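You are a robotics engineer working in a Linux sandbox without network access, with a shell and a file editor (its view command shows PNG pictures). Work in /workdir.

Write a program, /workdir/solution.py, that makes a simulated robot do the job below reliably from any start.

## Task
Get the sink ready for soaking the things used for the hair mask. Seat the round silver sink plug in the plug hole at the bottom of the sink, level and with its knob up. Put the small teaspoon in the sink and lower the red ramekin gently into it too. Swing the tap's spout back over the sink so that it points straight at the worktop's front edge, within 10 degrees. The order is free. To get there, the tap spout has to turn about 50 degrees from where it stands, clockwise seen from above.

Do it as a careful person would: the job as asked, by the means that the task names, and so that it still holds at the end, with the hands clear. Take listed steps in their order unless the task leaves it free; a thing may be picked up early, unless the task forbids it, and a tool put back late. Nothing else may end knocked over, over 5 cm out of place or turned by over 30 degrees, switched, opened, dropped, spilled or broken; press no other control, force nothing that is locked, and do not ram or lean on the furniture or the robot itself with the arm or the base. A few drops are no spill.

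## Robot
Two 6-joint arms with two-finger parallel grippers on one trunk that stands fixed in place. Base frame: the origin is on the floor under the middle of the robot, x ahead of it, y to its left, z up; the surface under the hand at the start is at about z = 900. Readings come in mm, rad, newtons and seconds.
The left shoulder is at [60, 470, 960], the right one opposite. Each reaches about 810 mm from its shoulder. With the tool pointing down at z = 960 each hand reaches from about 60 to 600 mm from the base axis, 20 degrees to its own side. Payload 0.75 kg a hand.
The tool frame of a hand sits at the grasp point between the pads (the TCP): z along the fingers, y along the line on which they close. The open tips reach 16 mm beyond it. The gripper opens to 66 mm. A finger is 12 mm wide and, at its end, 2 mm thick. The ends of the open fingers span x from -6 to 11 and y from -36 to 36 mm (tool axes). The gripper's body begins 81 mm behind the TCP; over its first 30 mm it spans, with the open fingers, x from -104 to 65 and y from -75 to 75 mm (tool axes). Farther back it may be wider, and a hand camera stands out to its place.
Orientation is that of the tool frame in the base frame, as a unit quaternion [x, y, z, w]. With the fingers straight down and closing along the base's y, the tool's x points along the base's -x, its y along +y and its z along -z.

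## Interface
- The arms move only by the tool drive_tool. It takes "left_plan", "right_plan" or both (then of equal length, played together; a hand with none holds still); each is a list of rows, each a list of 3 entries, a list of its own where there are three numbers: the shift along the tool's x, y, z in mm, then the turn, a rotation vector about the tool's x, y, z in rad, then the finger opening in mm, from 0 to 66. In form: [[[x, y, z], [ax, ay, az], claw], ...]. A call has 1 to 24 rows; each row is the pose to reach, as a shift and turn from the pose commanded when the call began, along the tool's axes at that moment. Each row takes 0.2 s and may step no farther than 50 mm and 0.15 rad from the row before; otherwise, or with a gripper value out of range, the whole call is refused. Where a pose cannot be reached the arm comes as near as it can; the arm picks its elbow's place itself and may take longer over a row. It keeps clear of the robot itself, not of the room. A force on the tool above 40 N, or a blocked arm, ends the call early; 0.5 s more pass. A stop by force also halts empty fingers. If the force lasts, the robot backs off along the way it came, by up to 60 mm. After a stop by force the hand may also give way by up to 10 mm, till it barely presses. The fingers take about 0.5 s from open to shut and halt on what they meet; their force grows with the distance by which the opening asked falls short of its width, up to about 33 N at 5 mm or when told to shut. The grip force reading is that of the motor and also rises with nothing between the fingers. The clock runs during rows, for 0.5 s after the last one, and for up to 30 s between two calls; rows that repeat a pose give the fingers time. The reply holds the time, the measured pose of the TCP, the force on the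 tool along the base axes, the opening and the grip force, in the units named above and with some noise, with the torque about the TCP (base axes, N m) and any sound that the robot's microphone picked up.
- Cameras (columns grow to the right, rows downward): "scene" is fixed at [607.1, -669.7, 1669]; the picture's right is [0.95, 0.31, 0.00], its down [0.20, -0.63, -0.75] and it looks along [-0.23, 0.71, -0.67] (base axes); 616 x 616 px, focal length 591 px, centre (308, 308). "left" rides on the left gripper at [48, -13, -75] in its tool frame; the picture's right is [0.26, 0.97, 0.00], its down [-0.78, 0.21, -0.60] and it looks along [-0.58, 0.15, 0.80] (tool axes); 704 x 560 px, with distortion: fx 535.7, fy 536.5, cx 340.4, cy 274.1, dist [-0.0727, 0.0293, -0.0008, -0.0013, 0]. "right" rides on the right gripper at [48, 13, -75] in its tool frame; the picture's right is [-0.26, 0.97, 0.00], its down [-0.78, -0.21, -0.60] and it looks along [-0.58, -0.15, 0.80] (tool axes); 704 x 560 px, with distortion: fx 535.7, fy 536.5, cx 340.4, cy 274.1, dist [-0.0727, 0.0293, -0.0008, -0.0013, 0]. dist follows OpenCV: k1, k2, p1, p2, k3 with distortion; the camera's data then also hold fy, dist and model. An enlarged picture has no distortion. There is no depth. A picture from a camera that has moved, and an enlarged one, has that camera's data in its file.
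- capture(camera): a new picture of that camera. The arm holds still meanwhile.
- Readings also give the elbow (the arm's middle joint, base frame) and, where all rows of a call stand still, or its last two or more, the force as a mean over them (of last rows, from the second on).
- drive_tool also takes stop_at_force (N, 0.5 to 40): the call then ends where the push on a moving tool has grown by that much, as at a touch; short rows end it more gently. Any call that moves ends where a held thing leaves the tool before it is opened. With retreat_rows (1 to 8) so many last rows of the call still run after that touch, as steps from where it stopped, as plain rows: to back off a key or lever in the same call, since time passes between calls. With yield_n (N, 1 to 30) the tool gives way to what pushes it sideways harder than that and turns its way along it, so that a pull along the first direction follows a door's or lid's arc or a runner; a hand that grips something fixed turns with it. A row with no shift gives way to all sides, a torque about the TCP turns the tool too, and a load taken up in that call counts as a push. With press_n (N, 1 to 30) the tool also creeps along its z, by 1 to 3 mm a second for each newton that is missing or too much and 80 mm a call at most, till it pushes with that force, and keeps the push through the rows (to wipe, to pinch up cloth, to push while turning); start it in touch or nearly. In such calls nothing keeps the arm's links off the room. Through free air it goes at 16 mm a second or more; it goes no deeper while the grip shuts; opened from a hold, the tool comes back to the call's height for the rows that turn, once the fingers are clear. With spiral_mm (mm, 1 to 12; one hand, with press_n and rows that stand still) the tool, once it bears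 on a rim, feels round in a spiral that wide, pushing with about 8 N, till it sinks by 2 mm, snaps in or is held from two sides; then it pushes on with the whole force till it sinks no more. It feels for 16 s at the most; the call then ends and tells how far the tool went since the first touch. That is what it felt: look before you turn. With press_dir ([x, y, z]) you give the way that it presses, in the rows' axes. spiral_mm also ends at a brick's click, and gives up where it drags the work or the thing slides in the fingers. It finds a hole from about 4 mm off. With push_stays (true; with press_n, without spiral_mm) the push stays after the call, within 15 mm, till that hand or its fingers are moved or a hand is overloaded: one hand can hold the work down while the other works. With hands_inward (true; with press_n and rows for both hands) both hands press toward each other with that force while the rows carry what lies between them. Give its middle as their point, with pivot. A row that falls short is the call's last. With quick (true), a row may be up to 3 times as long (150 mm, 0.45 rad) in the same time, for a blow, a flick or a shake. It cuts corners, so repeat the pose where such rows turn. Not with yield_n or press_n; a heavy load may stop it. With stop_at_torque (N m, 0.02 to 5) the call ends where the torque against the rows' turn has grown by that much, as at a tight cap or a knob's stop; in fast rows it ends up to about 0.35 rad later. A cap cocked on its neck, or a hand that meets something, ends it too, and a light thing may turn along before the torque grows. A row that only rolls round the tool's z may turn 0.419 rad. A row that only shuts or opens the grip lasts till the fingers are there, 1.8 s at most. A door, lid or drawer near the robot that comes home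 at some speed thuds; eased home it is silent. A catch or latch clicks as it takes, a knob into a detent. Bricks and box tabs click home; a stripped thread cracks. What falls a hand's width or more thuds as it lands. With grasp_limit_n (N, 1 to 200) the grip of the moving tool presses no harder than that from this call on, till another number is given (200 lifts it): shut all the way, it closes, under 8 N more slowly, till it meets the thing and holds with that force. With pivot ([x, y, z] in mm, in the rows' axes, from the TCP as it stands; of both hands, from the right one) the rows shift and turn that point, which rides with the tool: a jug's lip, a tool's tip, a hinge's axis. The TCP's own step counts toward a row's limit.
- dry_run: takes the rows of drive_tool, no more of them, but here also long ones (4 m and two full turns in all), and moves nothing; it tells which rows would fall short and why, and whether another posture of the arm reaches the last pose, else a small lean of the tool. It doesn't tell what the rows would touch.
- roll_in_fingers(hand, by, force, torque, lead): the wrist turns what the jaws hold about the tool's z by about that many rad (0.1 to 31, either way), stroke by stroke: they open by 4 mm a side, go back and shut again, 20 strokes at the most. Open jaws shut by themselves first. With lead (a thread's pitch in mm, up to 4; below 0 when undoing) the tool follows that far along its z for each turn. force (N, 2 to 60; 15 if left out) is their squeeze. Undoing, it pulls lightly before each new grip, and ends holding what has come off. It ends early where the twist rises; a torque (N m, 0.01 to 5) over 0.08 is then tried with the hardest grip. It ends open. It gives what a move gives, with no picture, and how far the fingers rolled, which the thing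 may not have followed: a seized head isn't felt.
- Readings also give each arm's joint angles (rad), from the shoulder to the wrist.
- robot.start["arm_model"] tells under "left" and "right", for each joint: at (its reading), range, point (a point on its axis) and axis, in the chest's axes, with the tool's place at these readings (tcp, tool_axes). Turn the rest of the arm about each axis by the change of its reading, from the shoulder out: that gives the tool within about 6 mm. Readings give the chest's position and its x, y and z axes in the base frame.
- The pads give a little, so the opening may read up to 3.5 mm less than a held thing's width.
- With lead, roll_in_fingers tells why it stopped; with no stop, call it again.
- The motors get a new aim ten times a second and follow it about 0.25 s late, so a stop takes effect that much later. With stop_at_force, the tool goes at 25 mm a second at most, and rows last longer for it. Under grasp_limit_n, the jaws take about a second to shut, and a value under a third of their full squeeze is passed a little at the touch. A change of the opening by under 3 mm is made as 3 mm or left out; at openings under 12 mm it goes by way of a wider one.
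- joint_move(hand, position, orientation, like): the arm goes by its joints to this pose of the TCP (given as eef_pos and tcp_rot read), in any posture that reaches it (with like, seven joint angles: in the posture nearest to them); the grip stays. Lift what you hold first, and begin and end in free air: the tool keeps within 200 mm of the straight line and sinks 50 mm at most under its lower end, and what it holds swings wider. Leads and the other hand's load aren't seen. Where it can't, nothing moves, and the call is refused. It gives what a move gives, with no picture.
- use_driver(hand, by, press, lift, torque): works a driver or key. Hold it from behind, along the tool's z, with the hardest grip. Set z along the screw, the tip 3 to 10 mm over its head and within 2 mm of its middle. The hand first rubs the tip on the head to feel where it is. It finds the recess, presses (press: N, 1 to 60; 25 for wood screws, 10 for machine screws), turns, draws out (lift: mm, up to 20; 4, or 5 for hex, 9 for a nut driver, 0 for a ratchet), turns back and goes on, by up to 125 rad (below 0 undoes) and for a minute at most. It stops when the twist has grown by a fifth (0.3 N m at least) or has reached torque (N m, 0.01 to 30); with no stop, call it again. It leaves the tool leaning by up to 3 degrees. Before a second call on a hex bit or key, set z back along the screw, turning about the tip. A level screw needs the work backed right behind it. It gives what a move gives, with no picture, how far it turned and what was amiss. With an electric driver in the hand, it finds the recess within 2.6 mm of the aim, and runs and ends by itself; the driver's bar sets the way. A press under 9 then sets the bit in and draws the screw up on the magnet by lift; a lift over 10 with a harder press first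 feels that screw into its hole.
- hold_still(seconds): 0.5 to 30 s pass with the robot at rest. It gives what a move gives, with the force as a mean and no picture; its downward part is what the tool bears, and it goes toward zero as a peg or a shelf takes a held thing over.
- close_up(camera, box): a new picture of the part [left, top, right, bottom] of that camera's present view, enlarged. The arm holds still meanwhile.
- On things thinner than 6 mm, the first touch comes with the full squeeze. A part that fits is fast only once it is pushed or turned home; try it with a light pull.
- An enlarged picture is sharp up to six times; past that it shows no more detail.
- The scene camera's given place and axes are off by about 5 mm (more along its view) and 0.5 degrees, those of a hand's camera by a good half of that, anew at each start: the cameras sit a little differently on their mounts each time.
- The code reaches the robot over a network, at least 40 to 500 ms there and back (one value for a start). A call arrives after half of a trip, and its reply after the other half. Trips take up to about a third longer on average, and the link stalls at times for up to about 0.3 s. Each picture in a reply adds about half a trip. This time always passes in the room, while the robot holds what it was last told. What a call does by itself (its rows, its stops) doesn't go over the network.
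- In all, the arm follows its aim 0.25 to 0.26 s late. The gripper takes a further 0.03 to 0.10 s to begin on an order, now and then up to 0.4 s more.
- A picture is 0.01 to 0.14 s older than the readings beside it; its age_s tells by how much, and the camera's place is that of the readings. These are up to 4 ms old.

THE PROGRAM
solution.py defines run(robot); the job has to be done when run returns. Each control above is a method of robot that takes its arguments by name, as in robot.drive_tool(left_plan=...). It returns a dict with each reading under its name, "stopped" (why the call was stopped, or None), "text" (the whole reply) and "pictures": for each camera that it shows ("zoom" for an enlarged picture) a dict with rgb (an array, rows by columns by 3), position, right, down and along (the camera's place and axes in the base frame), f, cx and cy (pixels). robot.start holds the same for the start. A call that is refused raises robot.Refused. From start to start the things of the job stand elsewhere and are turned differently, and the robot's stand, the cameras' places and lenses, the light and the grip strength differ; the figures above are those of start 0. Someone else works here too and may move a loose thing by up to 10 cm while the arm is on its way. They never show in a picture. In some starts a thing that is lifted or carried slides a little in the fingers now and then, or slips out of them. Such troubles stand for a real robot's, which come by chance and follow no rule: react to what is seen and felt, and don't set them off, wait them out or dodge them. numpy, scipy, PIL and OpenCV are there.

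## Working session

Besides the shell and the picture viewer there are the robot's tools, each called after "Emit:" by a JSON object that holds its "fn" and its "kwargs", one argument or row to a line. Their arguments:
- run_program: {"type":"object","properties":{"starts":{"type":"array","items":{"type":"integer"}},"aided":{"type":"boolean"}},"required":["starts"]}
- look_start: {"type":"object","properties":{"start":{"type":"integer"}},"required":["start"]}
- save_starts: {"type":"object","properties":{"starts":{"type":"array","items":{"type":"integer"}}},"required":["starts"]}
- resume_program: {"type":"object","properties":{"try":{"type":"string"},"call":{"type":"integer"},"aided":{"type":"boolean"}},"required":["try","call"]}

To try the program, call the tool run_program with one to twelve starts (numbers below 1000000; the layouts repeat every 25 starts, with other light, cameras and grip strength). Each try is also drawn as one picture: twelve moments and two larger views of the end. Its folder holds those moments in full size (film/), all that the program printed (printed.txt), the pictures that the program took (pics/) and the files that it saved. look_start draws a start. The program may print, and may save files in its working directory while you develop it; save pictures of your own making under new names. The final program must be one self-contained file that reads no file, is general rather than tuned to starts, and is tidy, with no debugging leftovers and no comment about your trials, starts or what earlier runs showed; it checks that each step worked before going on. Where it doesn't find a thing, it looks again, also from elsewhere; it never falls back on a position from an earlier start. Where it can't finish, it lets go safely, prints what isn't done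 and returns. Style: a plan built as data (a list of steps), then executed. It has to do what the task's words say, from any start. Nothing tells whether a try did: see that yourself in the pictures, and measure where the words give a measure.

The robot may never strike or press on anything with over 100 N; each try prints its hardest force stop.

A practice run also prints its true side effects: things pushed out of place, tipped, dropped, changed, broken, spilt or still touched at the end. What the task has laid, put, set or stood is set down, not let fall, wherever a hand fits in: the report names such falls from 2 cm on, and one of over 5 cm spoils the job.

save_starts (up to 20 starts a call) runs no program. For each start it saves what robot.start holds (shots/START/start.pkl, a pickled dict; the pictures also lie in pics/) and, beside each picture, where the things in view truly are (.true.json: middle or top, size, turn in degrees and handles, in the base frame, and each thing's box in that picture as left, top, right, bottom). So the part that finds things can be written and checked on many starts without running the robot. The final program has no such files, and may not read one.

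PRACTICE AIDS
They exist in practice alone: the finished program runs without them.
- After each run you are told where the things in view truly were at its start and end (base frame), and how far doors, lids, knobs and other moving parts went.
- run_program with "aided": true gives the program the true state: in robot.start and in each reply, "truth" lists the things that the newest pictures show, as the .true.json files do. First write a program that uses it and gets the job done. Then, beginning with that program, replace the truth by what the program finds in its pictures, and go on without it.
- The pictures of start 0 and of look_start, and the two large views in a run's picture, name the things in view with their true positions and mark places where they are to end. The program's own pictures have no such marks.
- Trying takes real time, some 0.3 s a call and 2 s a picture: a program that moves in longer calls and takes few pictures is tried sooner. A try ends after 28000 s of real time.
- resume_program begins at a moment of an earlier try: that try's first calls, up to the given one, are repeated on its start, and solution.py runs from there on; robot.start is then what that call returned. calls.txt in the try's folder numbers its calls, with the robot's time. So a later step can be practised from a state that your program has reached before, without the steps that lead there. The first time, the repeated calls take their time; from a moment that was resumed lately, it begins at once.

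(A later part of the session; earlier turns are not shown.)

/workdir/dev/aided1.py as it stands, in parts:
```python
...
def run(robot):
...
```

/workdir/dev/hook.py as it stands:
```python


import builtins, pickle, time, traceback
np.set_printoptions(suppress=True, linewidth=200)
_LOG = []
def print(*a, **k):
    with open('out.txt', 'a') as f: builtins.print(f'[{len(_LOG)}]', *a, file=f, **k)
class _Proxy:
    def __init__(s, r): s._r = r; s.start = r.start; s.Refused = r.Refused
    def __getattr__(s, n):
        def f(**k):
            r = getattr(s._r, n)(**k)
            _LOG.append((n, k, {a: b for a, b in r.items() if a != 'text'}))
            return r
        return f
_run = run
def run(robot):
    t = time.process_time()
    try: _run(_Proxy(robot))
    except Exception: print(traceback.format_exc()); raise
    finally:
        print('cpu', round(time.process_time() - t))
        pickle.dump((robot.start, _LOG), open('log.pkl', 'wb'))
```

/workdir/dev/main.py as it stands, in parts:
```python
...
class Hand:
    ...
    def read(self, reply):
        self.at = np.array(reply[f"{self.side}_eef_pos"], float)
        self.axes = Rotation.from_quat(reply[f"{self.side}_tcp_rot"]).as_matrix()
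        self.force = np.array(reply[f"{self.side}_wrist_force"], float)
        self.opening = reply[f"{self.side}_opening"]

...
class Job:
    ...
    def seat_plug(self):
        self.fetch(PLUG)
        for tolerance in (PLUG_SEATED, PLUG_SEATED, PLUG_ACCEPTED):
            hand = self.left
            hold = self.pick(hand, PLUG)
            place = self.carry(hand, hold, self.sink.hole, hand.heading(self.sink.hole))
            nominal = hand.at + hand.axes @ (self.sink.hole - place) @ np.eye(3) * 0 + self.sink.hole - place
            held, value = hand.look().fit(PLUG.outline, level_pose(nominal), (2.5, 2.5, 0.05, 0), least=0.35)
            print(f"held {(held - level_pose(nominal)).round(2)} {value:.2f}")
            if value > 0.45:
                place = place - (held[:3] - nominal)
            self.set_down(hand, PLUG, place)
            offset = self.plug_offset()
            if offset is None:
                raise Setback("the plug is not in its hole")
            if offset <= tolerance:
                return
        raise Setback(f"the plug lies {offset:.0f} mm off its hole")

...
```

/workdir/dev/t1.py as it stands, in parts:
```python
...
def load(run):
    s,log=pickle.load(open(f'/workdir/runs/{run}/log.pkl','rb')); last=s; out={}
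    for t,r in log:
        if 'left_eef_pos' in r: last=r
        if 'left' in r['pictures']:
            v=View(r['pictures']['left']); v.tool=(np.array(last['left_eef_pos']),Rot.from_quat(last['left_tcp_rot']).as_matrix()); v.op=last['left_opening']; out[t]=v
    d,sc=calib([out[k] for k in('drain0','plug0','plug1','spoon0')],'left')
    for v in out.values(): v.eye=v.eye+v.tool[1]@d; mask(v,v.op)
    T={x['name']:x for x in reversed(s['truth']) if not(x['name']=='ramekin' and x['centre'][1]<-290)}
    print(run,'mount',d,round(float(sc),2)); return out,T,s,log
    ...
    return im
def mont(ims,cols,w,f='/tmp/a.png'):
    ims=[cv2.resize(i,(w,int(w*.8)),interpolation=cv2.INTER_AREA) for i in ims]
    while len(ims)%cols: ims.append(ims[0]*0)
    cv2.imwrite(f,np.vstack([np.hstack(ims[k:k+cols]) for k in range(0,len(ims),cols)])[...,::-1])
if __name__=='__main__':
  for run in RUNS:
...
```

```bash
cd /workdir && sed -n 318,685p dev/main.py
```

```text
    def read(self, reply):
        self.at = np.array(reply[f"{self.side}_eef_pos"], float)
        self.axes = Rotation.from_quat(reply[f"{self.side}_tcp_rot"]).as_matrix()
        self.force = np.array(reply[f"{self.side}_wrist_force"], float)
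        self.opening = reply[f"{self.side}_opening"]

    def heading(self, point):
        return bearing(point - self.shoulder)

    def reaches(self, point, axes):
        return np.linalg.norm(point - HAND_LENGTH * axes[:, 2] - self.shoulder) <= WRIST_REACH

    def within_reach(self, point, axes):
        """The point, drawn in level towards the shoulder as far as is needed."""
        inward = -about_z(self.heading(point))[:, 0]
        return next(p for p in (point + d * inward for d in range(0, 600, 5)) if self.reaches(p, axes))

    def drive(self, poses):
        """Pass through commanded poses, one a row."""
        for first in range(0, len(poses), 24):
            part = poses[first:first + 24]
            origin, axes = self.aim
            rows = [[((point - origin) @ axes).tolist(),
                     Rotation.from_matrix(axes.T @ turned).as_rotvec().tolist(), self.gap]
                    for point, turned in part]
            reply = self.robot.drive_tool(**{f"{self.side}_plan": rows})
            self.read(reply)
            self.aim = part[-1]
            if reply["stopped"]:
                self.aim = (self.at, self.axes)
                if "left the tool" not in reply["stopped"]:
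                    raise Setback(reply["stopped"])
                if self.holding:
                    self.holding = False
                    raise Slipped("it slipped out of the fingers")
                self.drive(poses[first:][-1:]) if len(poses) == 1 else self.move(*poses[-1])
                return

    def move(self, point, axes=None, step=36.0):
        """Go straight to a pose, starting and ending softly."""
        origin, start = self.aim
        turn = Rotation.from_matrix(start.T @ (start if axes is None else axes)).as_rotvec()
        rows = max(np.linalg.norm(point - origin) / step, np.linalg.norm(turn) / 0.13)
        share = np.linspace(0, 1, int(np.ceil(1.5 * rows + 1e-6)) + 1)[1:]
        self.drive([(origin + s * (point - origin), start @ Rotation.from_rotvec(s * turn).as_matrix())
                    for s in share * share * (3 - 2 * share)])

    def nudge(self, shift, step=12.0):
        self.move(self.aim[0] + shift, step=step)

    def settle(self, point, across=1.5, height=2.5):
        """Work off what the soft joints leave between the tool and a point."""
        for _ in range(7):
            error = point - self.at
            if apart(point, self.at) <= across and abs(error[2]) <= height:
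                return
            self.nudge(0.8 * error * [1, 1, abs(error[2]) > height])

    def rise(self, z):
        """Go up till the tool reads this height."""
        for _ in range(5):
            if self.at[2] > z - 3:
                return
            self.move(self.within_reach(self.aim[0] + (z - self.at[2] + 3) * UP, self.aim[1]), step=14)

    def travel(self, point, axes):
        """Take the empty hand to a pose by way of the free air over the worktop."""
        if apart(point, self.at) > 60:
            if self.at[2] < TRAVEL_Z - 15:
                self.move(self.within_reach(at_height(self.aim[0], TRAVEL_Z), self.aim[1]))
            if point[2] < TRAVEL_Z - 15:
                self.move(self.within_reach(at_height(point, TRAVEL_Z), axes), axes)
        self.move(point, axes)

    def feel_down(self, expected):
        """Step down till the tool stalls on something at about this height, then ease off."""
        heights, free = [self.at[2]], []
        for _ in range(45):
            self.nudge(-2 * UP)
            heights.append(self.at[2])
            steps = 3 if self.at[2] < expected + 8 else 4
            pushing = self.force[2] > (np.median(free) + 7 if len(free) > 1 else 18)
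            stalled = len(free) > 1 and len(heights) > steps and heights[-1 - steps] - heights[-1] < 1.6
            if pushing or stalled or self.at[2] - self.aim[0][2] > 20:
                self.move(self.at, self.axes)
                return
            if self.at[2] < expected - 20:
                break
            if heights[-2] - heights[-1] > 1.2:
                free.append(self.force[2])
        raise Setback("no support was felt")

    def set_gap(self, gap):
        self.gap = gap
        self.holding = self.holding and gap == 0
        self.drive([self.aim] * 3)

    def grip(self, widths):
        """Shut the fingers; let go again unless they halt between these widths."""
        before = self.gap
        self.set_gap(0.0)
        width = self.opening
        if not widths[0] <= width <= widths[1]:
            self.set_gap(before)
            raise Setback(f"the fingers shut to {width:.1f} mm")
        self.holding = True

    def look(self):
        """A picture from this hand, with the fingers masked and the camera placed by them."""
        view = View(self.robot.capture(camera=self.side)["pictures"][self.side])
        if self.opening > OPEN - 1 and self.looks < 6:
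            self.calibrate(view)
        view.eye = view.eye + self.axes @ self.camera_shift
        for part, sign in itertools.product(FINGER_PARTS, (-1, 1)):
            corners = (np.array(part) + [0, self.opening / 2 - 1, 0]) * [1, sign, 1]
            view.hide(self.at + corners @ self.axes.T)
        return view

    def calibrate(self, view):
        """Find how the camera sits on its mount from where the dark fingertips show."""
        self.looks += 1
        self.brightest = np.maximum(self.brightest, view.rgb.astype(np.float32).mean(2))
        light = cv2.GaussianBlur(np.log(self.brightest + 15), (0, 0), 1.0)
        tips = np.vstack([outline([(x, y * self.sign, z) for x, z in finger], 50)
                          for finger, y in ((NEAR_FINGER, -OPEN / 2), (FAR_FINGER, OPEN / 2))])
        points = self.at + tips[:, :3] @ self.axes.T
        outward = (view.project(points + tips[:, 3:6] @ self.axes.T) - view.project(points))[:, ::-1]
        outward *= [self.sign, -self.sign] / np.linalg.norm(outward, axis=1, keepdims=True)
        grid = np.array(list(itertools.product(range(-7, 8), range(-7, 8), range(-12, 13))))
        shift = np.zeros(3)
        for step, width in ((1.0, 4), (0.3, 2), (0.1, 1.5)):
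            shifts = shift + step * grid
            uv = view.project(points - (shifts @ self.axes.T)[:, None])
            contrast = sample(light, uv + width * outward) - sample(light, uv - width * outward)
            shift = shifts[np.tanh(contrast / 0.4).mean(1).argmax()]
        self.camera_shift = shift

    def viewpoint(self, point, distance, axes):
        """Where the TCP stands when the camera has the point between the fingers."""
        return point - axes @ [48 - 0.5 * distance, 0, distance - 75]


# ---------------------------------------------------------------- the sink

class Sink:
    def __init__(self, hole, yaw):
        self.hole, self.yaw = hole, yaw

    def point(self, x, y, z=0.0):
        return self.hole + about_z(self.yaw) @ [x, y, z]

    def local(self, points):
        return (points - self.hole) @ about_z(self.yaw)

    def inside(self, points, box):
        """How far points lie inside a box, seen from above."""
        x, y = self.local(points)[..., 0], self.local(points)[..., 1]
        return np.minimum(np.minimum(x - box[0], box[1] - x), np.minimum(y - box[2], box[3] - y))

    def holds(self, pose):
        return pose[2] < WORKTOP_Z - SINK_DEPTH / 2 and self.inside(pose[:3], BOWL) > 0

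    def spout(self, angle, points):
        """Points of the spout when it stands this far anticlockwise from straight."""
        return self.point(*TAP_PIVOT) + points @ about_z(self.yaw + np.pi + angle).T

    def clearance(self, point, axes):
        """The gripper's least distance from the sink's walls, and from the spout on its way down."""
        hull = point + HULL @ axes.T
        walls = np.maximum(self.inside(hull, FLOOR), hull[:, 2] - WORKTOP_Z).min()
        spout = self.spout(SPOUT_TURN, SPOUT_AXIS)
        return min(walls, np.linalg.norm((hull[:, None] - spout)[..., :2], axis=2).min() - 30)


# ---------------------------------------------------------------- the job

class Job:
    def __init__(self, robot):
        self.robot = robot
        self.left, self.right = Hand(robot, "left"), Hand(robot, "right")
        self.sink = None
        self.seen = {}

    # -- finding

    def scene(self):
        return View(self.robot.capture(camera="scene")["pictures"]["scene"])

    def scene_close_up(self, scene, point, size):
        """An enlarged scene picture, this many mm across, or None if the point is out of view."""
        uv, limits = scene.project(point), np.array(scene.rgb.shape[1::-1])
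        half = min(size / 2 * scene.focal[0] / np.linalg.norm(point - scene.eye), limits.min() / 2)
        if np.any(np.abs(uv - limits / 2) > limits / 2 + half / 2):
            return None
        uv = np.clip(uv, half, limits - half)
        box = [int(c) for c in np.r_[uv - half, uv + half]]
        return View(self.robot.close_up(camera="scene", box=box)["pictures"]["zoom"])

    def look_at(self, hand, point, distance, yaw=None):
        """A picture of a point from the most upright pose that is free and within reach."""
        yaw = hand.heading(point) if yaw is None else yaw
        for farther, tilt, swing in itertools.product((0, 80, 160), (0, 10, 20, 30, 40), (0, 30, -30, 60, -60)):
            axes = pointing(yaw + rad(swing), rad(tilt))
            place = hand.viewpoint(point, distance + farther, axes)
            if hand.reaches(place, axes) and (self.sink is None or self.sink.clearance(place, axes) > 15):
                hand.travel(place, axes)
                return hand.look()
        raise Setback("there is no free place to look from")

    def find_sink(self):
        """Find the sink by its rim, then the plug hole from close by."""
        middle, half = np.array([600.0, 200.0, WORKTOP_Z - SINK_DEPTH]), (250, 400)
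        views = [self.scene] + [lambda y=y: self.look_at(self.left, np.array([480.0, y, WORKTOP_Z]), 360)
                                for y in (350, 200)]
        self.sink = None
        for take in views:
            view = take()
            guess = view.search(SINK_OUTLINE, middle, half, rad(np.arange(-20, 21, 2)), (1,), 1, step=4, least=0.4)[0]
            pose, value = view.fit(SINK_OUTLINE, guess, (4, 0.5, 0.002, 0.015), least=0.35)
            print(f"sink {pose.round(2)} {value:.2f}")
            if value > 0.35:
                self.sink = Sink(at_height(pose, middle[2]), pose[5])
                if self.find_hole():
                    return
                self.sink = None
        raise Setback("the sink was not found")

    def find_hole(self):
        hole = self.sink.hole
        for distance, half in ((330, 60), (160, 30), (125, 12)):
            view = self.look_at(self.left, hole, distance)
            guess = view.search(DRAIN_OUTLINE, hole, (half, half), (0,), (0.92, 0.96, 1, 1.04, 1.08), 1)[0]
            pose, value = view.fit(DRAIN_OUTLINE, guess, (1.5, 4, 0.03, 0))
            print(f"hole {pose.round(2)} {value:.2f}")
            if value < 0.6:
                return False
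            hole = pose[:3]
        self.sink.hole = hole
        return True

    def worktop_patches(self):
        """The middles of the patches of worktop in front of the sink and beside it."""
        return [at_height(self.sink.point(x, y), WORKTOP_Z) for x, y in
                ((-280, 200), (-280, 30), (-280, -140), (-270, -310), (-270, -480), (-140, -340), (-140, -480))]

    def survey(self, things):
        """Note where the scene camera shows these things on the worktop."""
        scene, best = self.scene(), {}
        for patch in self.worktop_patches():
            view = self.scene_close_up(scene, patch, 330)
            for thing in things if view else ():
                pose, value = view.find(thing, patch, (85, 95))
                if value > best.get(thing, 0.5):
                    best[thing], self.seen[thing] = value, at_level(pose, view, WORKTOP_Z)
        print("survey", [(t.name, self.seen[t].round(1), round(v, 2)) for t, v in best.items()])
        return set(best)

    def hand_for(self, thing, pose):
        return self.left if self.sink.holds(pose) or self.grasp(self.left, thing, pose) else self.right

    def confirm(self, thing, half=70):
        """Look from close by where the thing was last seen; tell whether it is there."""
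        pose = self.seen[thing]
        support = self.sink.hole[2] if self.sink.holds(pose) else WORKTOP_Z
        point = at_height(pose, support)
        hand = self.hand_for(thing, pose)
        self.make_room(hand)
        view = self.look_at(hand, point + thing.height / 2 * UP, 230)
        pose, value = view.find(thing, point, (half, half))
        print(f"confirm {thing.name} {pose.round(2)} {value:.2f}")
        if value > 0.6:
            self.seen[thing] = pose
        return value > 0.6

    def locate(self, thing):
        """Find a thing: where it was, in the scene picture, or by searching with the hands."""
        if thing in self.seen and self.confirm(thing):
            return
        last = self.seen.get(thing)
        self.make_room(None)
        if self.survey([thing]) and self.confirm(thing):
            return
        patches = self.worktop_patches() + [self.sink.point(x, y) for x in (-110, 50) for y in (-130, 0, 130)]
        if last is not None:
            patches.sort(key=lambda patch: apart(patch, last))
        for patch in patches:
            hand = self.left if apart(patch, self.left.shoulder) < 660 else self.right
            self.make_room(hand)
            try:
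                view = self.look_at(hand, patch, 320)
            except Setback:
                continue
            pose, value = view.find(thing, patch, (110, 110))
            print(f"scan {patch.round()} {pose.round(2)} {value:.2f}")
            if value > 0.5:
                self.seen[thing] = pose
                if self.confirm(thing):
                    return
        self.seen.pop(thing, None)
        raise Setback(f"the {thing.name} was not found")

    # -- handling

    def park(self, hand):
        if hand.gap != OPEN:
            hand.set_gap(OPEN)
        if np.linalg.norm(hand.at - hand.home[0]) > 30:
            hand.travel(*hand.home)

    def make_room(self, worker):
        for hand in (self.left, self.right):
            if hand is not worker:
                self.park(hand)

    @staticmethod
    def grip_place(hand, thing, pose, yaw, tilt):
        """The TCP's pose for holding a thing with the tool at this heading and tilt."""
        axes = pointing(yaw, tilt)
        foot = about_z(yaw if thing.is_round else pose[5]) @ np.multiply(thing.grip_point, [1, hand.sign, 1])
        return pose[:3] - foot - axes @ [4, 0, 16.5], axes

    def grasp(self, hand, thing, pose):
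        """The most upright (heading, tilt) in which this hand can take the thing, or None."""
        straight = hand.heading(pose[:3])
        if not thing.is_round:
            turns = sorted((wrap(pose[5] - straight), wrap(pose[5] + np.pi - straight)), key=abs)
            turns = [turn for turn in turns if abs(turn) < rad(140)]
        elif self.sink.holds(pose):
            turns = rad([0, 30, -30, 60, -60, 90, -90, 120, -120])
        else:
            turns = hand.sign * rad([0, 20, 40, 60])
        for tilt, turn in itertools.product(rad([0, 7, 14, 20]), turns):
            place, axes = self.grip_place(hand, thing, pose, straight + turn, tilt)
            if hand.reaches(place, axes) and hand.reaches(place - thing.hover * axes[:, 2], axes) \
                    and (not self.sink.holds(pose) or self.sink.clearance(place, axes) > 8):
                return straight + turn, tilt
        return None

    def remeasure(self, hand, thing, half):
        """Measure the thing again from where the hand is."""
        pose = self.seen[thing]
        if not thing.is_round:
            pose = level_pose(at_height(pose, self.sink.hole[2] if self.sink.holds(pose) else WORKTOP_Z), pose[5])
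        found, value = hand.look().find(thing, pose[:3], (half, half), pose[5] + rad(np.arange(-12, 13, 3)))
        print(f"near {thing.name} {found.round(2)} {value:.2f}")
        if value < 0.55:
            raise Setback(f"the {thing.name} is not where it was")
        self.seen[thing] = found
        return found

    def pick(self, hand, thing):
        """Take the thing from where it was seen; returns its foot and its x axis in the tool frame."""
        pose = self.seen[thing]
        choice = self.grasp(hand, thing, pose)
        if choice is None:
            raise Setback(f"the {thing.name} is out of reach")
        yaw, tilt = choice
        print("grasp", hand.side, np.degrees([yaw - hand.heading(pose[:3]), tilt]).round())
        place, axes = self.grip_place(hand, thing, pose, yaw, tilt)
        hand.travel(place - thing.hover * axes[:, 2], axes)
        for half in (30, 15, 15):
            before, pose = pose, self.remeasure(hand, thing, half)
            if not thing.is_round:
                yaw += wrap(pose[5] - before[5])
            place, axes = self.grip_place(hand, thing, pose, yaw, tilt)
            hover = place - thing.hover * axes[:, 2]
            if np.linalg.norm(np.cross(hover - hand.at, axes[:, 2])) < 2.5 and abs(wrap(pose[5] - before[5])) < 0.05:
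```

```bash
cd /workdir && python3 - <<'E'
s=open('dev/main.py').read()
s=s.replace("nominal = hand.at + hand.axes @ (self.sink.hole - place) @ np.eye(3) * 0 + self.sink.hole - place","nominal = hand.at + self.sink.hole - place")
open('dev/main.py','w').write(s)
E
cat > dev/mk.sh <<'E'
#!/bin/sh
cd /workdir && cat dev/main.py dev/hook.py > solution.py && python3 -c "import ast;ast.parse(open('solution.py').read())" && echo ok
E
chmod +x dev/mk.sh; dev/mk.sh
```

```text
ok
```

Emit:
{"fn": "run_program", "kwargs": {
  "starts": [3]
}}

```text
start 3: the program ran to its end; ended at 352 s after 247 calls; force stops 1, the hardest at 40 N; side effects: none; picture: runs/007_start3/film.png
truly, at the start (base frame, mm): plug middle [314.0, 142.0, 913.0], turned -96.0 degrees; kitchen sink plug hole top [625.0, 328.0, 730.0], turned -90.0 degrees; teaspoon middle [327.0, 303.0, 907.0], turned 111.0 degrees; sink bowl middle [597.0, 328.0, 742.0], turned -90.0 degrees; ramekin middle [410.0, -19.0, 923.0], turned 149.0 degrees; tap spout middle [780.0, 268.0, 1172.0], turned to 50.0 degrees (shut 0.0, open 60.0); dish brush middle [470.0, 675.0, 920.0], turned 2.0 degrees; silicone spatula middle [568.0, -540.0, 906.0], turned -87.0 degrees; ramekin middle [600.0, -325.0, 923.0], turned -90.0 degrees
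truly, at the end (base frame, mm): plug middle [630.0, 329.0, 743.0], turned -56.0 degrees; kitchen sink plug hole top [625.0, 328.0, 730.0], turned -90.0 degrees; teaspoon middle [551.0, 420.0, 737.0], turned -177.0 degrees; sink bowl middle [597.0, 328.0, 742.0], turned -90.0 degrees; ramekin middle [340.0, -3.0, 923.0], turned 149.0 degrees; tap spout middle [780.0, 268.0, 1172.0], turned to 49.9 degrees (shut 0.0, open 60.0); silicone spatula middle [568.0, -540.0, 906.0], turned -87.0 degrees; ramekin middle [600.0, -325.0, 923.0], turned -90.0 degrees; kitchen scale tare button middle [573.0, -231.0, 919.0], slid to -0.0 (shut 0.0, open 2.0)
truly, parts that move: tap spout turns from 0 (shut) to 60 (open) degrees: 50 at the start, 49.7 to 50 on the way, 49.9 at the end; tap lever turns from 0 (shut) to 40 (open) degrees: 0 at the start, 0 to 0 on the way, 0 at the end; kitchen scale tare button slides from 0 (shut) to 2 (open) mm: -0 at the start, -0 to -0 on the way, -0 at the end; left kitchen unit sink cupboard door turns from 0 (shut) to 94 (open) degrees: 0 at the start, 0 to 0 on the way, 0 at the end; top left kitchen unit drawer slides from 0 (shut) to 475 (open) mm: 0 at the start, 0 to 0 on the way, 0 at the end; kettle lid turns from 0 (shut) to 82 (open) degrees: -0 at the start, -0 to -0 on the way, -0 at the end; kettle switch turns from 0 (shut) to 14 (open) degrees: 0 at the start, 0 to 0 on the way, 0 at the end
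```

```bash
cd /workdir && cat runs/007_start3/out.txt; ls runs/007_start3 runs/007_start3/pics | head -80
```

```text
[1] sink [615.7  321.29 730.12  -0.     0.     0.01] 0.64
[3] hole [640.52 329.73 742.19  -0.01  -0.01  -0.  ] 0.97
[6] hole [633.85 325.31 731.58  -0.01  -0.05  -0.  ] 0.97
[8] hole [630.45 325.1  731.17  -0.01  -0.07  -0.  ] 0.96
[8] Done: find the sink and its plug hole
[10] Done: clear the scene camera's view
[18] survey [('teaspoon', array([320.7, 294.3, 900. ,   0. ,   0. ,   1.9]), 0.85), ('plug', array([309.1, 135.3, 900. ,   0. ,   0. ,  -0. ]), 0.82), ('red ramekin', array([406.7, -25.2, 900. ,   0. ,   0. ,  -0. ]), 0.99)]
[18] Done: look over the worktop
[20] confirm plug [322.79 127.44 900.93  -0.05  -0.04  -0.  ] 0.83
[20] grasp left [0. 0.]
[23] near plug [314.08 129.75 898.14  -0.05  -0.05  -0.  ] 0.84
[27] near plug [313.78 130.89 897.32  -0.04  -0.05  -0.  ] 0.85
[29] near plug [313.19 131.21 897.62  -0.05  -0.05  -0.  ] 0.84
[33] gripped 19.0 [-1.  -0.1 -1.9]
[38] held [-1.41  0.87  2.83 -0.01 -0.04 -0.  ] 0.80
[55] Setback while trying to seat the plug in the plug hole: stopped in row 1 (left hand): the force on the tool passed its limit at 40 N (the readings are from after the stop); the commanded pose is now the measured one
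[71] confirm plug [651.9  323.42 735.82  -0.01  -0.03  -0.  ] 0.88
[71] grasp left [ 0. 14.]
[75] near plug [645.31 319.7  732.83  -0.02  -0.05  -0.  ] 0.90
[78] near plug [643.87 320.41 733.51  -0.02  -0.05  -0.  ] 0.83
[80] near plug [642.84 320.57 733.19  -0.02  -0.05  -0.  ] 0.80
[84] gripped 19.0 [-0.4 -0.4 -2.3]
[88] held [-1.17  0.54  2.53 -0.02 -0.04 -0.  ] 0.74
[106] set down [1.8 0.6 2.2] 18.9
[112] seat rim [635.31 327.28 723.66   0.07  -0.06   0.  ] 0.95 plug [ 3.13 -0.62  8.   -0.02 -0.05 -0.  ] 0.92
[112] Done: seat the plug in the plug hole
[115] confirm teaspoon [337.45 295.47 902.58   0.01  -0.     2.  ] 0.86
[115] grasp left [-33.   0.]
[118] near teaspoon [330.56 291.67 896.56   0.01   0.     2.01] 0.91
[121] near teaspoon [328.98 293.39 897.39  -0.01  -0.02   2.  ] 0.91
[123] near teaspoon [327.85 295.35 898.68  -0.03  -0.01   2.  ] 0.90
[140] gripped 5.3 [1.1 0.7 1.3]
[140] spot [-75.  95.   0.] 5.0 43
[159] set down [ 0.7 -0.9 -0.5] 5.3
[167] confirm teaspoon [563.78 421.56 733.37  -0.01  -0.03   3.23] 0.83
[167] Done: put the teaspoon in the sink
[170] confirm red ramekin [415.55 -32.64 910.41  -0.05  -0.03  -0.  ] 0.98
[170] grasp left [40. 14.]
[172] near red ramekin [404.28  -7.7  920.15  -0.    -0.02  -0.  ] 0.00
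[172] Setback while trying to lower the red ramekin into the sink: the red ramekin is not where it was
[176] confirm red ramekin [343.91 -20.72 905.19  -0.06  -0.03  -0.  ] 0.98
[176] grasp left [40.  0.]
[178] near red ramekin [342.42 -15.95 900.5   -0.04   0.02  -0.  ] 0.00
[178] Setback while trying to lower the red ramekin into the sink: the red ramekin is not where it was
[182] confirm red ramekin [341.92 -16.55 908.98  -0.04  -0.02   0.  ] 0.98
[182] grasp left [40.  0.]
[184] near red ramekin [341.73 -15.41 902.3   -0.04   0.01   0.  ] 0.00
[184] Setback while trying to lower the red ramekin into the sink: the red ramekin is not where it was
[188] confirm red ramekin [343.45 -16.37 908.38  -0.02  -0.03   0.  ] 0.99
[188] grasp left [40.  0.]
[190] near red ramekin [343.4  -16.45 900.02  -0.06   0.01   0.  ] 0.00
[190] Setback while trying to lower the red ramekin into the sink: the red ramekin is not where it was
[194] confirm red ramekin [342.54 -16.02 908.03   0.     0.     0.  ] 0.98
[194] grasp left [40.  0.]
[196] near red ramekin [342.15 -15.35 901.68  -0.03   0.01   0.  ] 0.00
[196] Setback while trying to lower the red ramekin into the sink: the red ramekin is not where it was
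[200] confirm red ramekin [343.83 -17.92 906.41  -0.04  -0.03  -0.  ] 1.00
[200] grasp left [40.  0.]
[202] near red ramekin [341.54 -15.69 901.93  -0.03   0.01  -0.  ] 0.00
[202] Setback while trying to lower the red ramekin into the sink: the red ramekin is not where it was
[207] seat rim [635.42 326.94 723.84   0.07  -0.06   0.  ] 0.97 plug [ 3.5  -0.6   7.75 -0.01 -0.05 -0.  ] 0.91
[207] Done: see that the plug is still seated
[210] spout 70.3 [ 6.75 -5.31 29.15 -0.01  0.04  4.37] 0.78
[212] spout near [-5.4  6.4 -7.6] 0.39
[223] Setback while trying to swing the spout straight: the fingers shut to 15.5 mm
[227] Setback while trying to swing the spout straight: stopped in row 7 (left hand): the arm was blocked (upper arm on something outside); the commanded pose is now the measured one
[228] Setback while letting go: stopped in row 3 (left hand): the arm was blocked (upper arm on something outside); the commanded pose is now the measured one
[230] spout 68.8 [ 5.71 -7.   29.2  -0.01  0.05  4.34] 0.84
[232] spout near [ 1.2  2.9 -9. ] 0.34
[243] Setback while trying to swing the spout straight: the fingers shut to 14.8 mm
[247] Done: take the hands clear
[247] Not done: lower the red ramekin into the sink
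[247] Not done: swing the spout straight
[247] cpu 20
runs/007_start3:
calls.txt
film
film.png
log.pkl
out.txt
pics
printed.txt
solution.py

runs/007_start3/pics:
000_left.json
000_left.png
000_right.json
000_right.png
000_scene.json
000_scene.png
001_scene.json
001_scene.png
003_left.json
003_left.png
007_left.json
007_left.png
009_left.json
009_left.png
014_scene.json
014_scene.png
015_zoom.json
015_zoom.png
016_zoom.json
016_zoom.png
017_zoom.json
017_zoom.png
018_zoom.json
018_zoom.png
019_zoom.json
019_zoom.png
020_zoom.json
020_zoom.png
022_zoom.json
022_zoom.png
025_left.json
025_left.png
028_left.json
028_left.png
033_left.json
033_left.png
035_left.json
035_left.png
047_left.json
047_left.png
087_left.json
087_left.png
092_left.json
092_left.png
095_left.json
095_left.png
097_left.json
097_left.png
107_left.json
107_left.png
135_left.json
135_left.png
138_left.json
138_left.png
142_left.json
142_left.png
145_left.json
145_left.png
147_left.json
147_left.png
197_left.json
197_left.png
200_left.json
200_left.png
203_left.json
203_left.png
207_left.json
207_left.png
209_left.json
```

View /workdir/runs/007_start3/film.png

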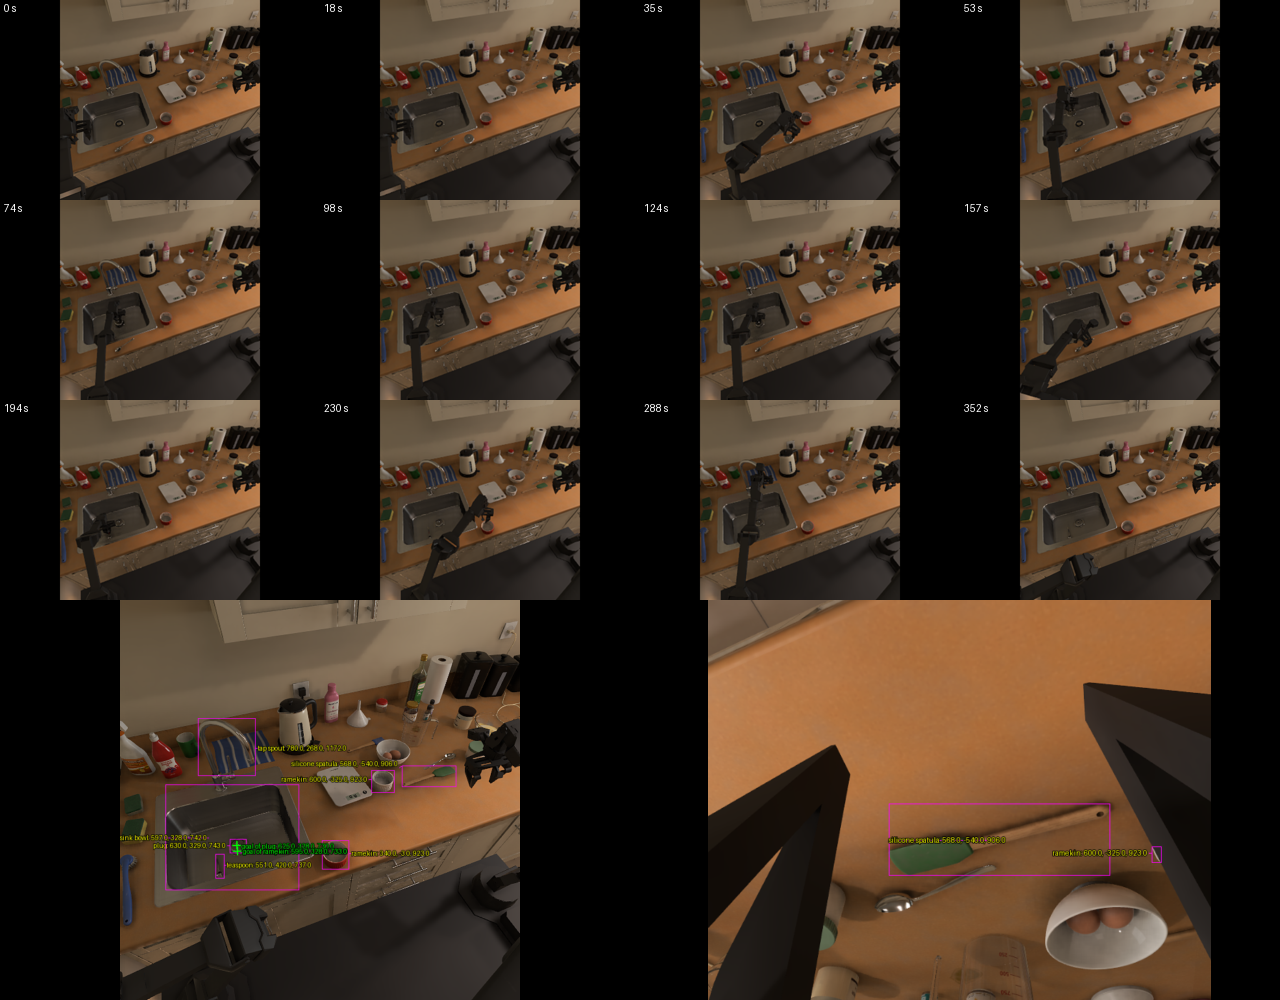

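```bash
cd /workdir && cat > dev/lg.py <<'E'
"""usage: lg.py RUN from to  -> table of calls;  lg.py RUN pics COLS W idx..."""
import sys, pickle, glob, numpy as np, cv2
from scipy.spatial.transform import Rotation as R
np.set_printoptions(suppress=True, linewidth=220)
def load(run):
    d = glob.glob(f'/workdir/runs/{run}*')[0] if not run.startswith('/') else run
    return pickle.load(open(d + '/log.pkl', 'rb'))
def mont(ims, cols, w, out='/tmp/a.png'):
    ims = [cv2.resize(i, (w, int(w * 560 / 704)), interpolation=cv2.INTER_AREA) for i in ims]
    while len(ims) % cols: ims.append(ims[0] * 0)
    m = np.vstack([np.hstack(ims[i:i + cols]) for i in range(0, len(ims), cols)])
    cv2.imwrite(out, m[..., ::-1])
if __name__ == '__main__':
    start, log = load(sys.argv[1])
    if sys.argv[2] == 'pics':
        ims = []
        for i in sys.argv[5:]:
            im = np.ascontiguousarray(list(log[int(i) - 1][2]['pictures'].values())[0]['rgb']).copy()
            cv2.putText(im, i, (5, 30), 0, 1, (255, 255, 0), 2); ims.append(im)
        mont(ims, int(sys.argv[3]), int(sys.argv[4]))
    else:
        for i in range(int(sys.argv[2]), min(int(sys.argv[3]), len(log)) + 1):
            n, k, r = log[i - 1]
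            if 'left_eef_pos' not in r: print(i, n, k if n != 'dry_run' else ''); continue
            s = 'right' if 'right_plan' in k or k.get('hand') == 'right' else 'left'
            p = k.get(s + '_plan', [[[0, 0, 0], [0, 0, 0], -1]])
            A = R.from_quat(r[s + '_tcp_rot']).as_matrix()
            tilt = np.degrees(np.arccos(-A[2, 2])); yaw = np.degrees(np.arctan2(A[1, 1], A[0, 1])) - 90
            print(i, s[0], len(p), 'd', (A @ p[-1][0]).round(1), 'g', round(p[-1][2]), '| at', np.round(r[s + '_eef_pos'], 1), f'y{yaw:.0f} t{tilt:.0f}', 'F', np.round(r[s + '_wrist_force']).astype(int), 'op', r[s + '_opening'],
                  *(['J', np.round(r[s + '_joint angles'], 2), np.round(r[s+'_elbow'])] if len(sys.argv) > 4 else []), (r['stopped'] or '')[:70])
E
python3 dev/lg.py 007_start3 33 70; python3 dev/lg.py 007_start3 207 247 j
```

```text
33 l 3 d [0. 0. 0.] g 0 | at [314.6 127.9 924.2] y-53 t1 F [-6  7  1] op 19.0 
34 l 5 d [ 0.8 -1.6 39.3] g 0 | at [313.4 130.1 943.9] y-53 t3 F [ 0 -1 -8] op 19.0 
35 l 3 d [ 0.4 -0.8 19.6] g 0 | at [314.  129.5 963.9] y-53 t3 F [  0   0 -10] op 19.0 
36 l 20 d [ 86.2 332.1   1.9] g 0 | at [585.1 336.  981.7] y-15 t0 F [-30   8  -9] op 19.0 
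37 l 14 d [  46.7  -11.  -193.7] g 0 | at [632.6 325.6 787.9] y-14 t1 F [-31   7   3] op 19.0 
38 capture {'camera': 'left'}
39 l 1 d [ 2.5 -1.9 -0. ] g 0 | at [636.1 324.7 787.6] y-14 t0 F [-33   8   2] op 19.0 
40 l 1 d [-0.3 -1.2 -0. ] g 0 | at [637.4 324.2 788.3] y-14 t0 F [-26   7   3] op 19.0 
41 l 1 d [-1.3 -0.8  0. ] g 0 | at [634.8 323.6 783.6] y-14 t1 F [17 -4  1] op 19.0 
42 l 4 d [ -0.1   0.1 -12.8] g 0 | at [635.6 323.2 777.8] y-14 t0 F [-20   6   4] op 19.0 
43 l 1 d [ 0.  0. -2.] g 0 | at [637.  322.7 776.9] y-14 t0 F [ 7 -1  5] op 19.0 
44 l 1 d [ 0.  0. -2.] g 0 | at [636.9 322.6 776.7] y-14 t0 F [-16   5   6] op 19.0 
45 l 1 d [ 0.  0. -2.] g 0 | at [637.3 322.4 776.6] y-14 t0 F [-21   6   6] op 19.0 
46 l 1 d [ 0.  0. -2.] g 0 | at [637.5 322.3 774.7] y-14 t0 F [-14   4   6] op 19.0 
47 l 1 d [ 0.  0. -2.] g 0 | at [637.6 322.2 774.6] y-14 t0 F [-28   7   7] op 19.0 
48 l 1 d [ 0.  0. -2.] g 0 | at [638.5 322.1 774.6] y-14 t1 F [-21   6   8] op 19.0 
49 l 1 d [ 0.  0. -2.] g 0 | at [639.1 321.6 774.6] y-14 t1 F [-19   4   9] op 19.0 
50 l 1 d [ 0. -0. -2.] g 0 | at [640.  321.1 773.9] y-14 t1 F [-7  3  9] op 19.0 
51 l 1 d [ 0.  0. -2.] g 0 | at [638.9 321.5 771.1] y-14 t1 F [-27   6   9] op 19.0 
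52 l 1 d [ 0.  0. -2.] g 0 | at [639.4 321.3 771. ] y-14 t1 F [-20   6  10] op 19.0 
53 l 1 d [ 0. -0. -2.] g 0 | at [639.7 321.3 769.8] y-14 t1 F [-28   8  11] op 19.0 
54 l 1 d [ 0. -0. -2.] g 0 | at [640.1 321.2 769.8] y-14 t1 F [-23   8  12] op 19.0 
55 l 1 d [ 0. -0. -2.] g 0 | at [640.4 321.  771.4] y-14 t1 F [-27   6   0] op 19.0 stopped in row 1 (left hand): the force on the tool passed its limit a
56 l 1 d [0. 0. 0.] g 0 | at [640.5 321.  771.8] y-14 t1 F [-24   6   0] op 19.0 
57 l 1 d [ 0. -0. -2.] g 0 | at [642.8 320.4 774.9] y-14 t2 F [10 -2  3] op 19.0 
58 l 1 d [ 0. -0. -2.] g 0 | at [642.3 320.6 772.2] y-14 t2 F [12 -3  3] op 19.0 
59 l 1 d [ 0. -0. -2.] g 0 | at [642.1 320.6 772.1] y-14 t2 F [-28   7   4] op 19.0 
60 l 1 d [ 0. -0. -2.] g 0 | at [642.4 320.5 772.2] y-14 t2 F [-17   4   6] op 19.0 
61 l 1 d [ 0. -0. -2.] g 0 | at [642.5 320.5 772.3] y-14 t2 F [-34   9   6] op 19.0 
62 l 1 d [ 0. -0. -2.] g 0 | at [643.7 320.4 770.8] y-14 t2 F [-25   7   6] op 19.0 
63 l 1 d [ 0. -0. -2.] g 0 | at [645.  319.9 770.8] y-14 t3 F [ 2 -1  6] op 19.0 
64 l 1 d [ 4.1 -1.  13.6] g 0 | at [648.5 319.2 780.5] y-14 t3 F [-38   9   4] op 19.0 
65 l 3 d [0. 0. 0.] g 39 | at [647.8 319.2 776.2] y-14 t3 F [11 -2  3] op 39.0 
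66 l 6 d [-11.5   2.8  50.2] g 39 | at [630.2 323.8 803.5] y-14 t1 F [29 -8 -6] op 39.0 
67 l 3 d [0. 0. 0.] g 66 | at [628.4 324.9 803.5] y-14 t1 F [20 -6 -6] op 66.0 
68 l 8 d [-34.9   8.3 170.2] g 66 | at [592.2 333.8 973.1] y-14 t1 F [ 8 -2 -6] op 66.0 
69 l 2 d [-28.2   8.7   1.9] g 66 | at [565.7 340.5 978.8] y-14 t1 F [29 -9  6] op 66.0 
70 l 4 d [  0.9   0.1 -90.3] g 66 | at [565.8 342.1 904.9] y-14 t1 F [10 -3  3] op 66.0 
207 capture {'camera': 'left'}
208 l 8 d [-11.2   2.2 174.1] g 66 | at [584.  337.  976.6] y-14 t1 F [-7  2 -9] op 66.0 J [ 0.25  0.74  0.    0.7  -0.    1.71  0.  ] [ 300.  409. 1140.] 
209 l 12 d [-224.5  -18.1   45.9] g 66 | at [ 483.8  298.8 1189.3] y-11 t54 F [13 -5  9] op 66.0 J [ 0.49 -0.19  0.    1.62 -0.34  0.81  0.4 ] [  62.  469. 1266.] 
210 capture {'camera': 'left'}
211 l 12 d [ 198.1 -174.8   16.9] g 66 | at [ 709.   174.3 1160.1] y-25 t68 F [-29  12 -13] op 66.0 J [ 0.43  0.7   0.    0.58 -0.    0.66 -0.  ] [ 278.  370. 1150.] 
212 capture {'camera': 'left'}
213 l 4 d [ 33.8 -15.4  -0.1] g 66 | at [ 721.5  168.8 1155.2] y-24 t68 F [-10   4  -1] op 66.0 J [ 0.43  0.88  0.    0.26 -0.    0.82 -0.01] [ 305.  358. 1104.] 
214 l 6 d [ 29.1 -13.2 -14.3] g 66 | at [ 727.6  165.7 1129.7] y-25 t66 F [ 2 -1 -6] op 66.0 J [ 0.43  0.95  0.    0.19 -0.    0.85 -0.01] [ 313.  354. 1086.] 
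215 l 6 d [ 39.9 -16.4   6.7] g 66 | at [ 728.5  165.4 1131.4] y-25 t67 F [ 1 -1 -6] op 66.0 J [ 0.43  0.95  0.    0.19  0.    0.84 -0.01] [ 314.  354. 1086.] 
216 l 6 d [ 39.2 -16.1   5. ] g 66 | at [ 728.8  165.1 1128.2] y-25 t66 F [ 3 -2 -6] op 66.0 J [ 0.43  0.94  0.    0.21  0.    0.83 -0.01] [ 313.  355. 1088.] 
217 l 6 d [ 39.  -16.    7.7] g 66 | at [ 729.2  165.1 1129.2] y-25 t66 F [ 3 -2 -6] op 66.0 J [ 0.43  0.95  0.    0.2   0.    0.83 -0.01] [ 314.  354. 1086.] 
218 l 6 d [ 38.7 -15.9   7. ] g 66 | at [ 729.2  165.1 1129.4] y-25 t66 F [ 2 -1 -4] op 66.0 J [ 0.43  0.95  0.    0.2   0.    0.83 -0.01] [ 314.  354. 1086.] 
219 l 6 d [ 38.7 -15.9   6.8] g 66 | at [ 729.3  165.2 1129.7] y-25 t66 F [ 1 -1 -5] op 66.0 J [ 0.43  0.95  0.    0.2   0.    0.83 -0.01] [ 314.  354. 1086.] 
220 l 6 d [ 38.6 -16.    6.6] g 66 | at [ 729.3  164.9 1129.9] y-25 t66 F [ 2 -1 -5] op 66.0 J [ 0.43  0.95  0.    0.2   0.    0.83 -0.01] [ 314.  355. 1086.] 
221 l 6 d [ 38.6 -15.8   6.5] g 66 | at [ 729.3  165.  1130.1] y-25 t67 F [ 2 -2 -4] op 66.0 J [ 0.43  0.95  0.    0.2   0.    0.83 -0.01] [ 313.  355. 1086.] 
222 l 3 d [0. 0. 0.] g 0 | at [ 729.1  167.5 1130.2] y-24 t66 F [-5  3 -2] op 15.5 J [ 0.43  0.93  0.    0.23 -0.    0.83  0.  ] [ 312.  356. 1091.] 
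223 l 3 d [0. 0. 0.] g 66 | at [ 726.2  169.4 1145. ] y-24 t67 F [-4  3 -1] op 66.0 J [ 0.43  0.92  0.    0.22 -0.01  0.83  0.  ] [ 310.  357. 1096.] 
224 l 24 d [-232.8  103.    12.8] g 66 | at [ 494.6  269.8 1154.9] y-25 t68 F [14 -5  5] op 66.0 J [ 0.44 -0.21  0.    1.9  -0.03  0.27  0.02] [  56.  472. 1266.] 
225 l 17 d [-138.7   61.5    4.5] g 66 | at [ 352.8  331.1 1167.5] y-25 t69 F [10 -5  5] op 66.0 J [ 0.46 -0.75  0.    2.26 -0.08  0.43  0.08] [ -85.  542. 1220.] 
226 l 3 d [0. 0. 0.] g 66 | at [ 352.6  331.3 1167.1] y-25 t69 F [10 -3  4] op 66.0 J [ 0.46 -0.75  0.    2.26 -0.08  0.43  0.08] [ -85.  542. 1220.] 
227 l 10 d [-207.1   68.6   15. ] g 66 | at [ 239.5  397.3 1145.5] y-15 t59 F [-4  1  0] op 66.0 J [ 1.13 -1.14  0.    2.34 -0.77  1.24  0.83] [ -45.  694. 1140.] stopped in row 7 (left hand): the arm was blocked (upper arm on someth
228 l 6 d [-42.    9.9  25.3] g 66 | at [ 238.   398.9 1148.3] y-14 t60 F [-2  2 -1] op 66.0 J [ 1.25 -1.13  0.    2.33 -0.86  1.33  0.94] [ -18.  704. 1141.] stopped in row 3 (left hand): the arm was blocked (upper arm on someth
229 l 12 d [254.7 -84.9  22.1] g 66 | at [ 486.2  305.5 1190.1] y-10 t55 F [-11   7 -10] op 66.0 J [ 0.47 -0.19  0.    1.63 -0.34  0.8   0.41] [  61.  469. 1266.] 
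230 capture {'camera': 'left'}
231 l 11 d [ 196.4 -169.6   11.4] g 66 | at [ 710.8  176.9 1146.7] y-24 t67 F [-30  12 -12] op 66.0 J [ 0.43  0.7   0.    0.63 -0.02  0.64  0.02] [ 277.  371. 1151.] 
232 capture {'camera': 'left'}
233 l 4 d [ 33.9 -15.   -0.5] g 66 | at [ 724.9  171.8 1147.4] y-24 t67 F [-12   4  -2] op 66.0 J [ 0.42  0.89  0.    0.26 -0.02  0.82  0.01] [ 307.  359. 1103.] 
234 l 6 d [ 28.9 -12.7 -15. ] g 66 | at [ 732.7  168.1 1112.9] y-24 t65 F [ 1 -2 -7] op 66.0 J [ 0.42  0.97  0.    0.2  -0.01  0.85  0.01] [ 316.  354. 1080.] 
235 l 6 d [ 33.  -16.7  19.3] g 66 | at [ 732.4  168.5 1116.9] y-24 t65 F [ 3 -2 -5] op 66.0 J [ 0.42  0.96  0.    0.2  -0.01  0.84  0.01] [ 315.  355. 1083.] 
236 l 6 d [ 33.1 -16.9  16.1] g 66 | at [ 732.4  168.6 1117.1] y-24 t65 F [ 4 -2 -5] op 66.0 J [ 0.42  0.96  0.    0.2  -0.01  0.84  0.01] [ 315.  355. 1083.] 
237 l 6 d [ 33.1 -17.   15.9] g 66 | at [ 732.4  168.7 1117.3] y-24 t65 F [ 3 -3 -5] op 66.0 J [ 0.42  0.96  0.    0.2  -0.01  0.84  0.01] [ 315.  355. 1083.] 
238 l 6 d [ 33.1 -17.1  15.7] g 66 | at [ 732.4  168.9 1117.6] y-24 t65 F [ 3 -2 -5] op 66.0 J [ 0.42  0.96  0.    0.2  -0.01  0.84  0.01] [ 315.  355. 1083.] 
239 l 6 d [ 33.1 -17.2  15.5] g 66 | at [ 732.9  168.8 1115.8] y-24 t65 F [ 4 -2 -6] op 66.0 J [ 0.42  0.96  0.    0.2  -0.01  0.84  0.01] [ 316.  355. 1082.] 
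240 l 6 d [ 32.7 -17.2  17. ] g 66 | at [ 732.8  168.9 1116. ] y-24 t65 F [ 4 -1 -5] op 66.0 J [ 0.42  0.96  0.    0.2  -0.01  0.84  0.01] [ 316.  355. 1082.] 
241 l 6 d [ 32.8 -17.3  16.8] g 66 | at [ 732.8  168.9 1116.3] y-24 t65 F [ 3 -2 -6] op 66.0 J [ 0.42  0.96  0.    0.2  -0.01  0.84  0.01] [ 316.  355. 1082.] 
242 l 3 d [0. 0. 0.] g 0 | at [ 731.   166.8 1124.9] y-24 t66 F [ 0 -1  0] op 14.8 J [ 0.43  0.96  0.    0.19 -0.01  0.84  0.01] [ 315.  355. 1084.] 
243 l 3 d [0. 0. 0.] g 66 | at [ 728.9  169.4 1138.1] y-24 t67 F [-4  1  0] op 65.9 J [ 0.42  0.93  0.    0.22 -0.    0.82 -0.  ] [ 311.  357. 1093.] 
244 l 24 d [-223.7  104.3   16.7] g 66 | at [ 505.9  273.  1148.9] y-24 t67 F [13 -8  6] op 65.9 J [ 0.41 -0.18  0.    1.87  0.03  0.28 -0.04] [  66.  467. 1266.] 
245 l 19 d [-157.6   73.6    7.9] g 66 | at [ 345.9  346.9 1166. ] y-24 t68 F [10 -6  6] op 65.9 J [ 0.38 -0.79  0.    2.27  0.07  0.48 -0.08] [-100.  535. 1213.] 
246 l 3 d [0. 0. 0.] g 66 | at [ 345.6  347.3 1165.6] y-24 t68 F [ 9 -5  4] op 65.9 J [ 0.38 -0.8   0.    2.27  0.08  0.48 -0.08] [-100.  535. 1212.] 
247 l 18 d [-272.4  108.8  315.3] g 66 | at [  28.4  607.1 1036.2] y0 t1 F [-1 -4  5] op 65.9 J [-1.81 -0.74  0.    2.26  0.01  1.62 -1.8 ] [  98.  316. 1222.] 
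```

```bash
cd /workdir && python3 dev/lg.py 007_start3 pics 3 520 38 71 112 170 172 178 210 212 232
```

```text
(no output)
```

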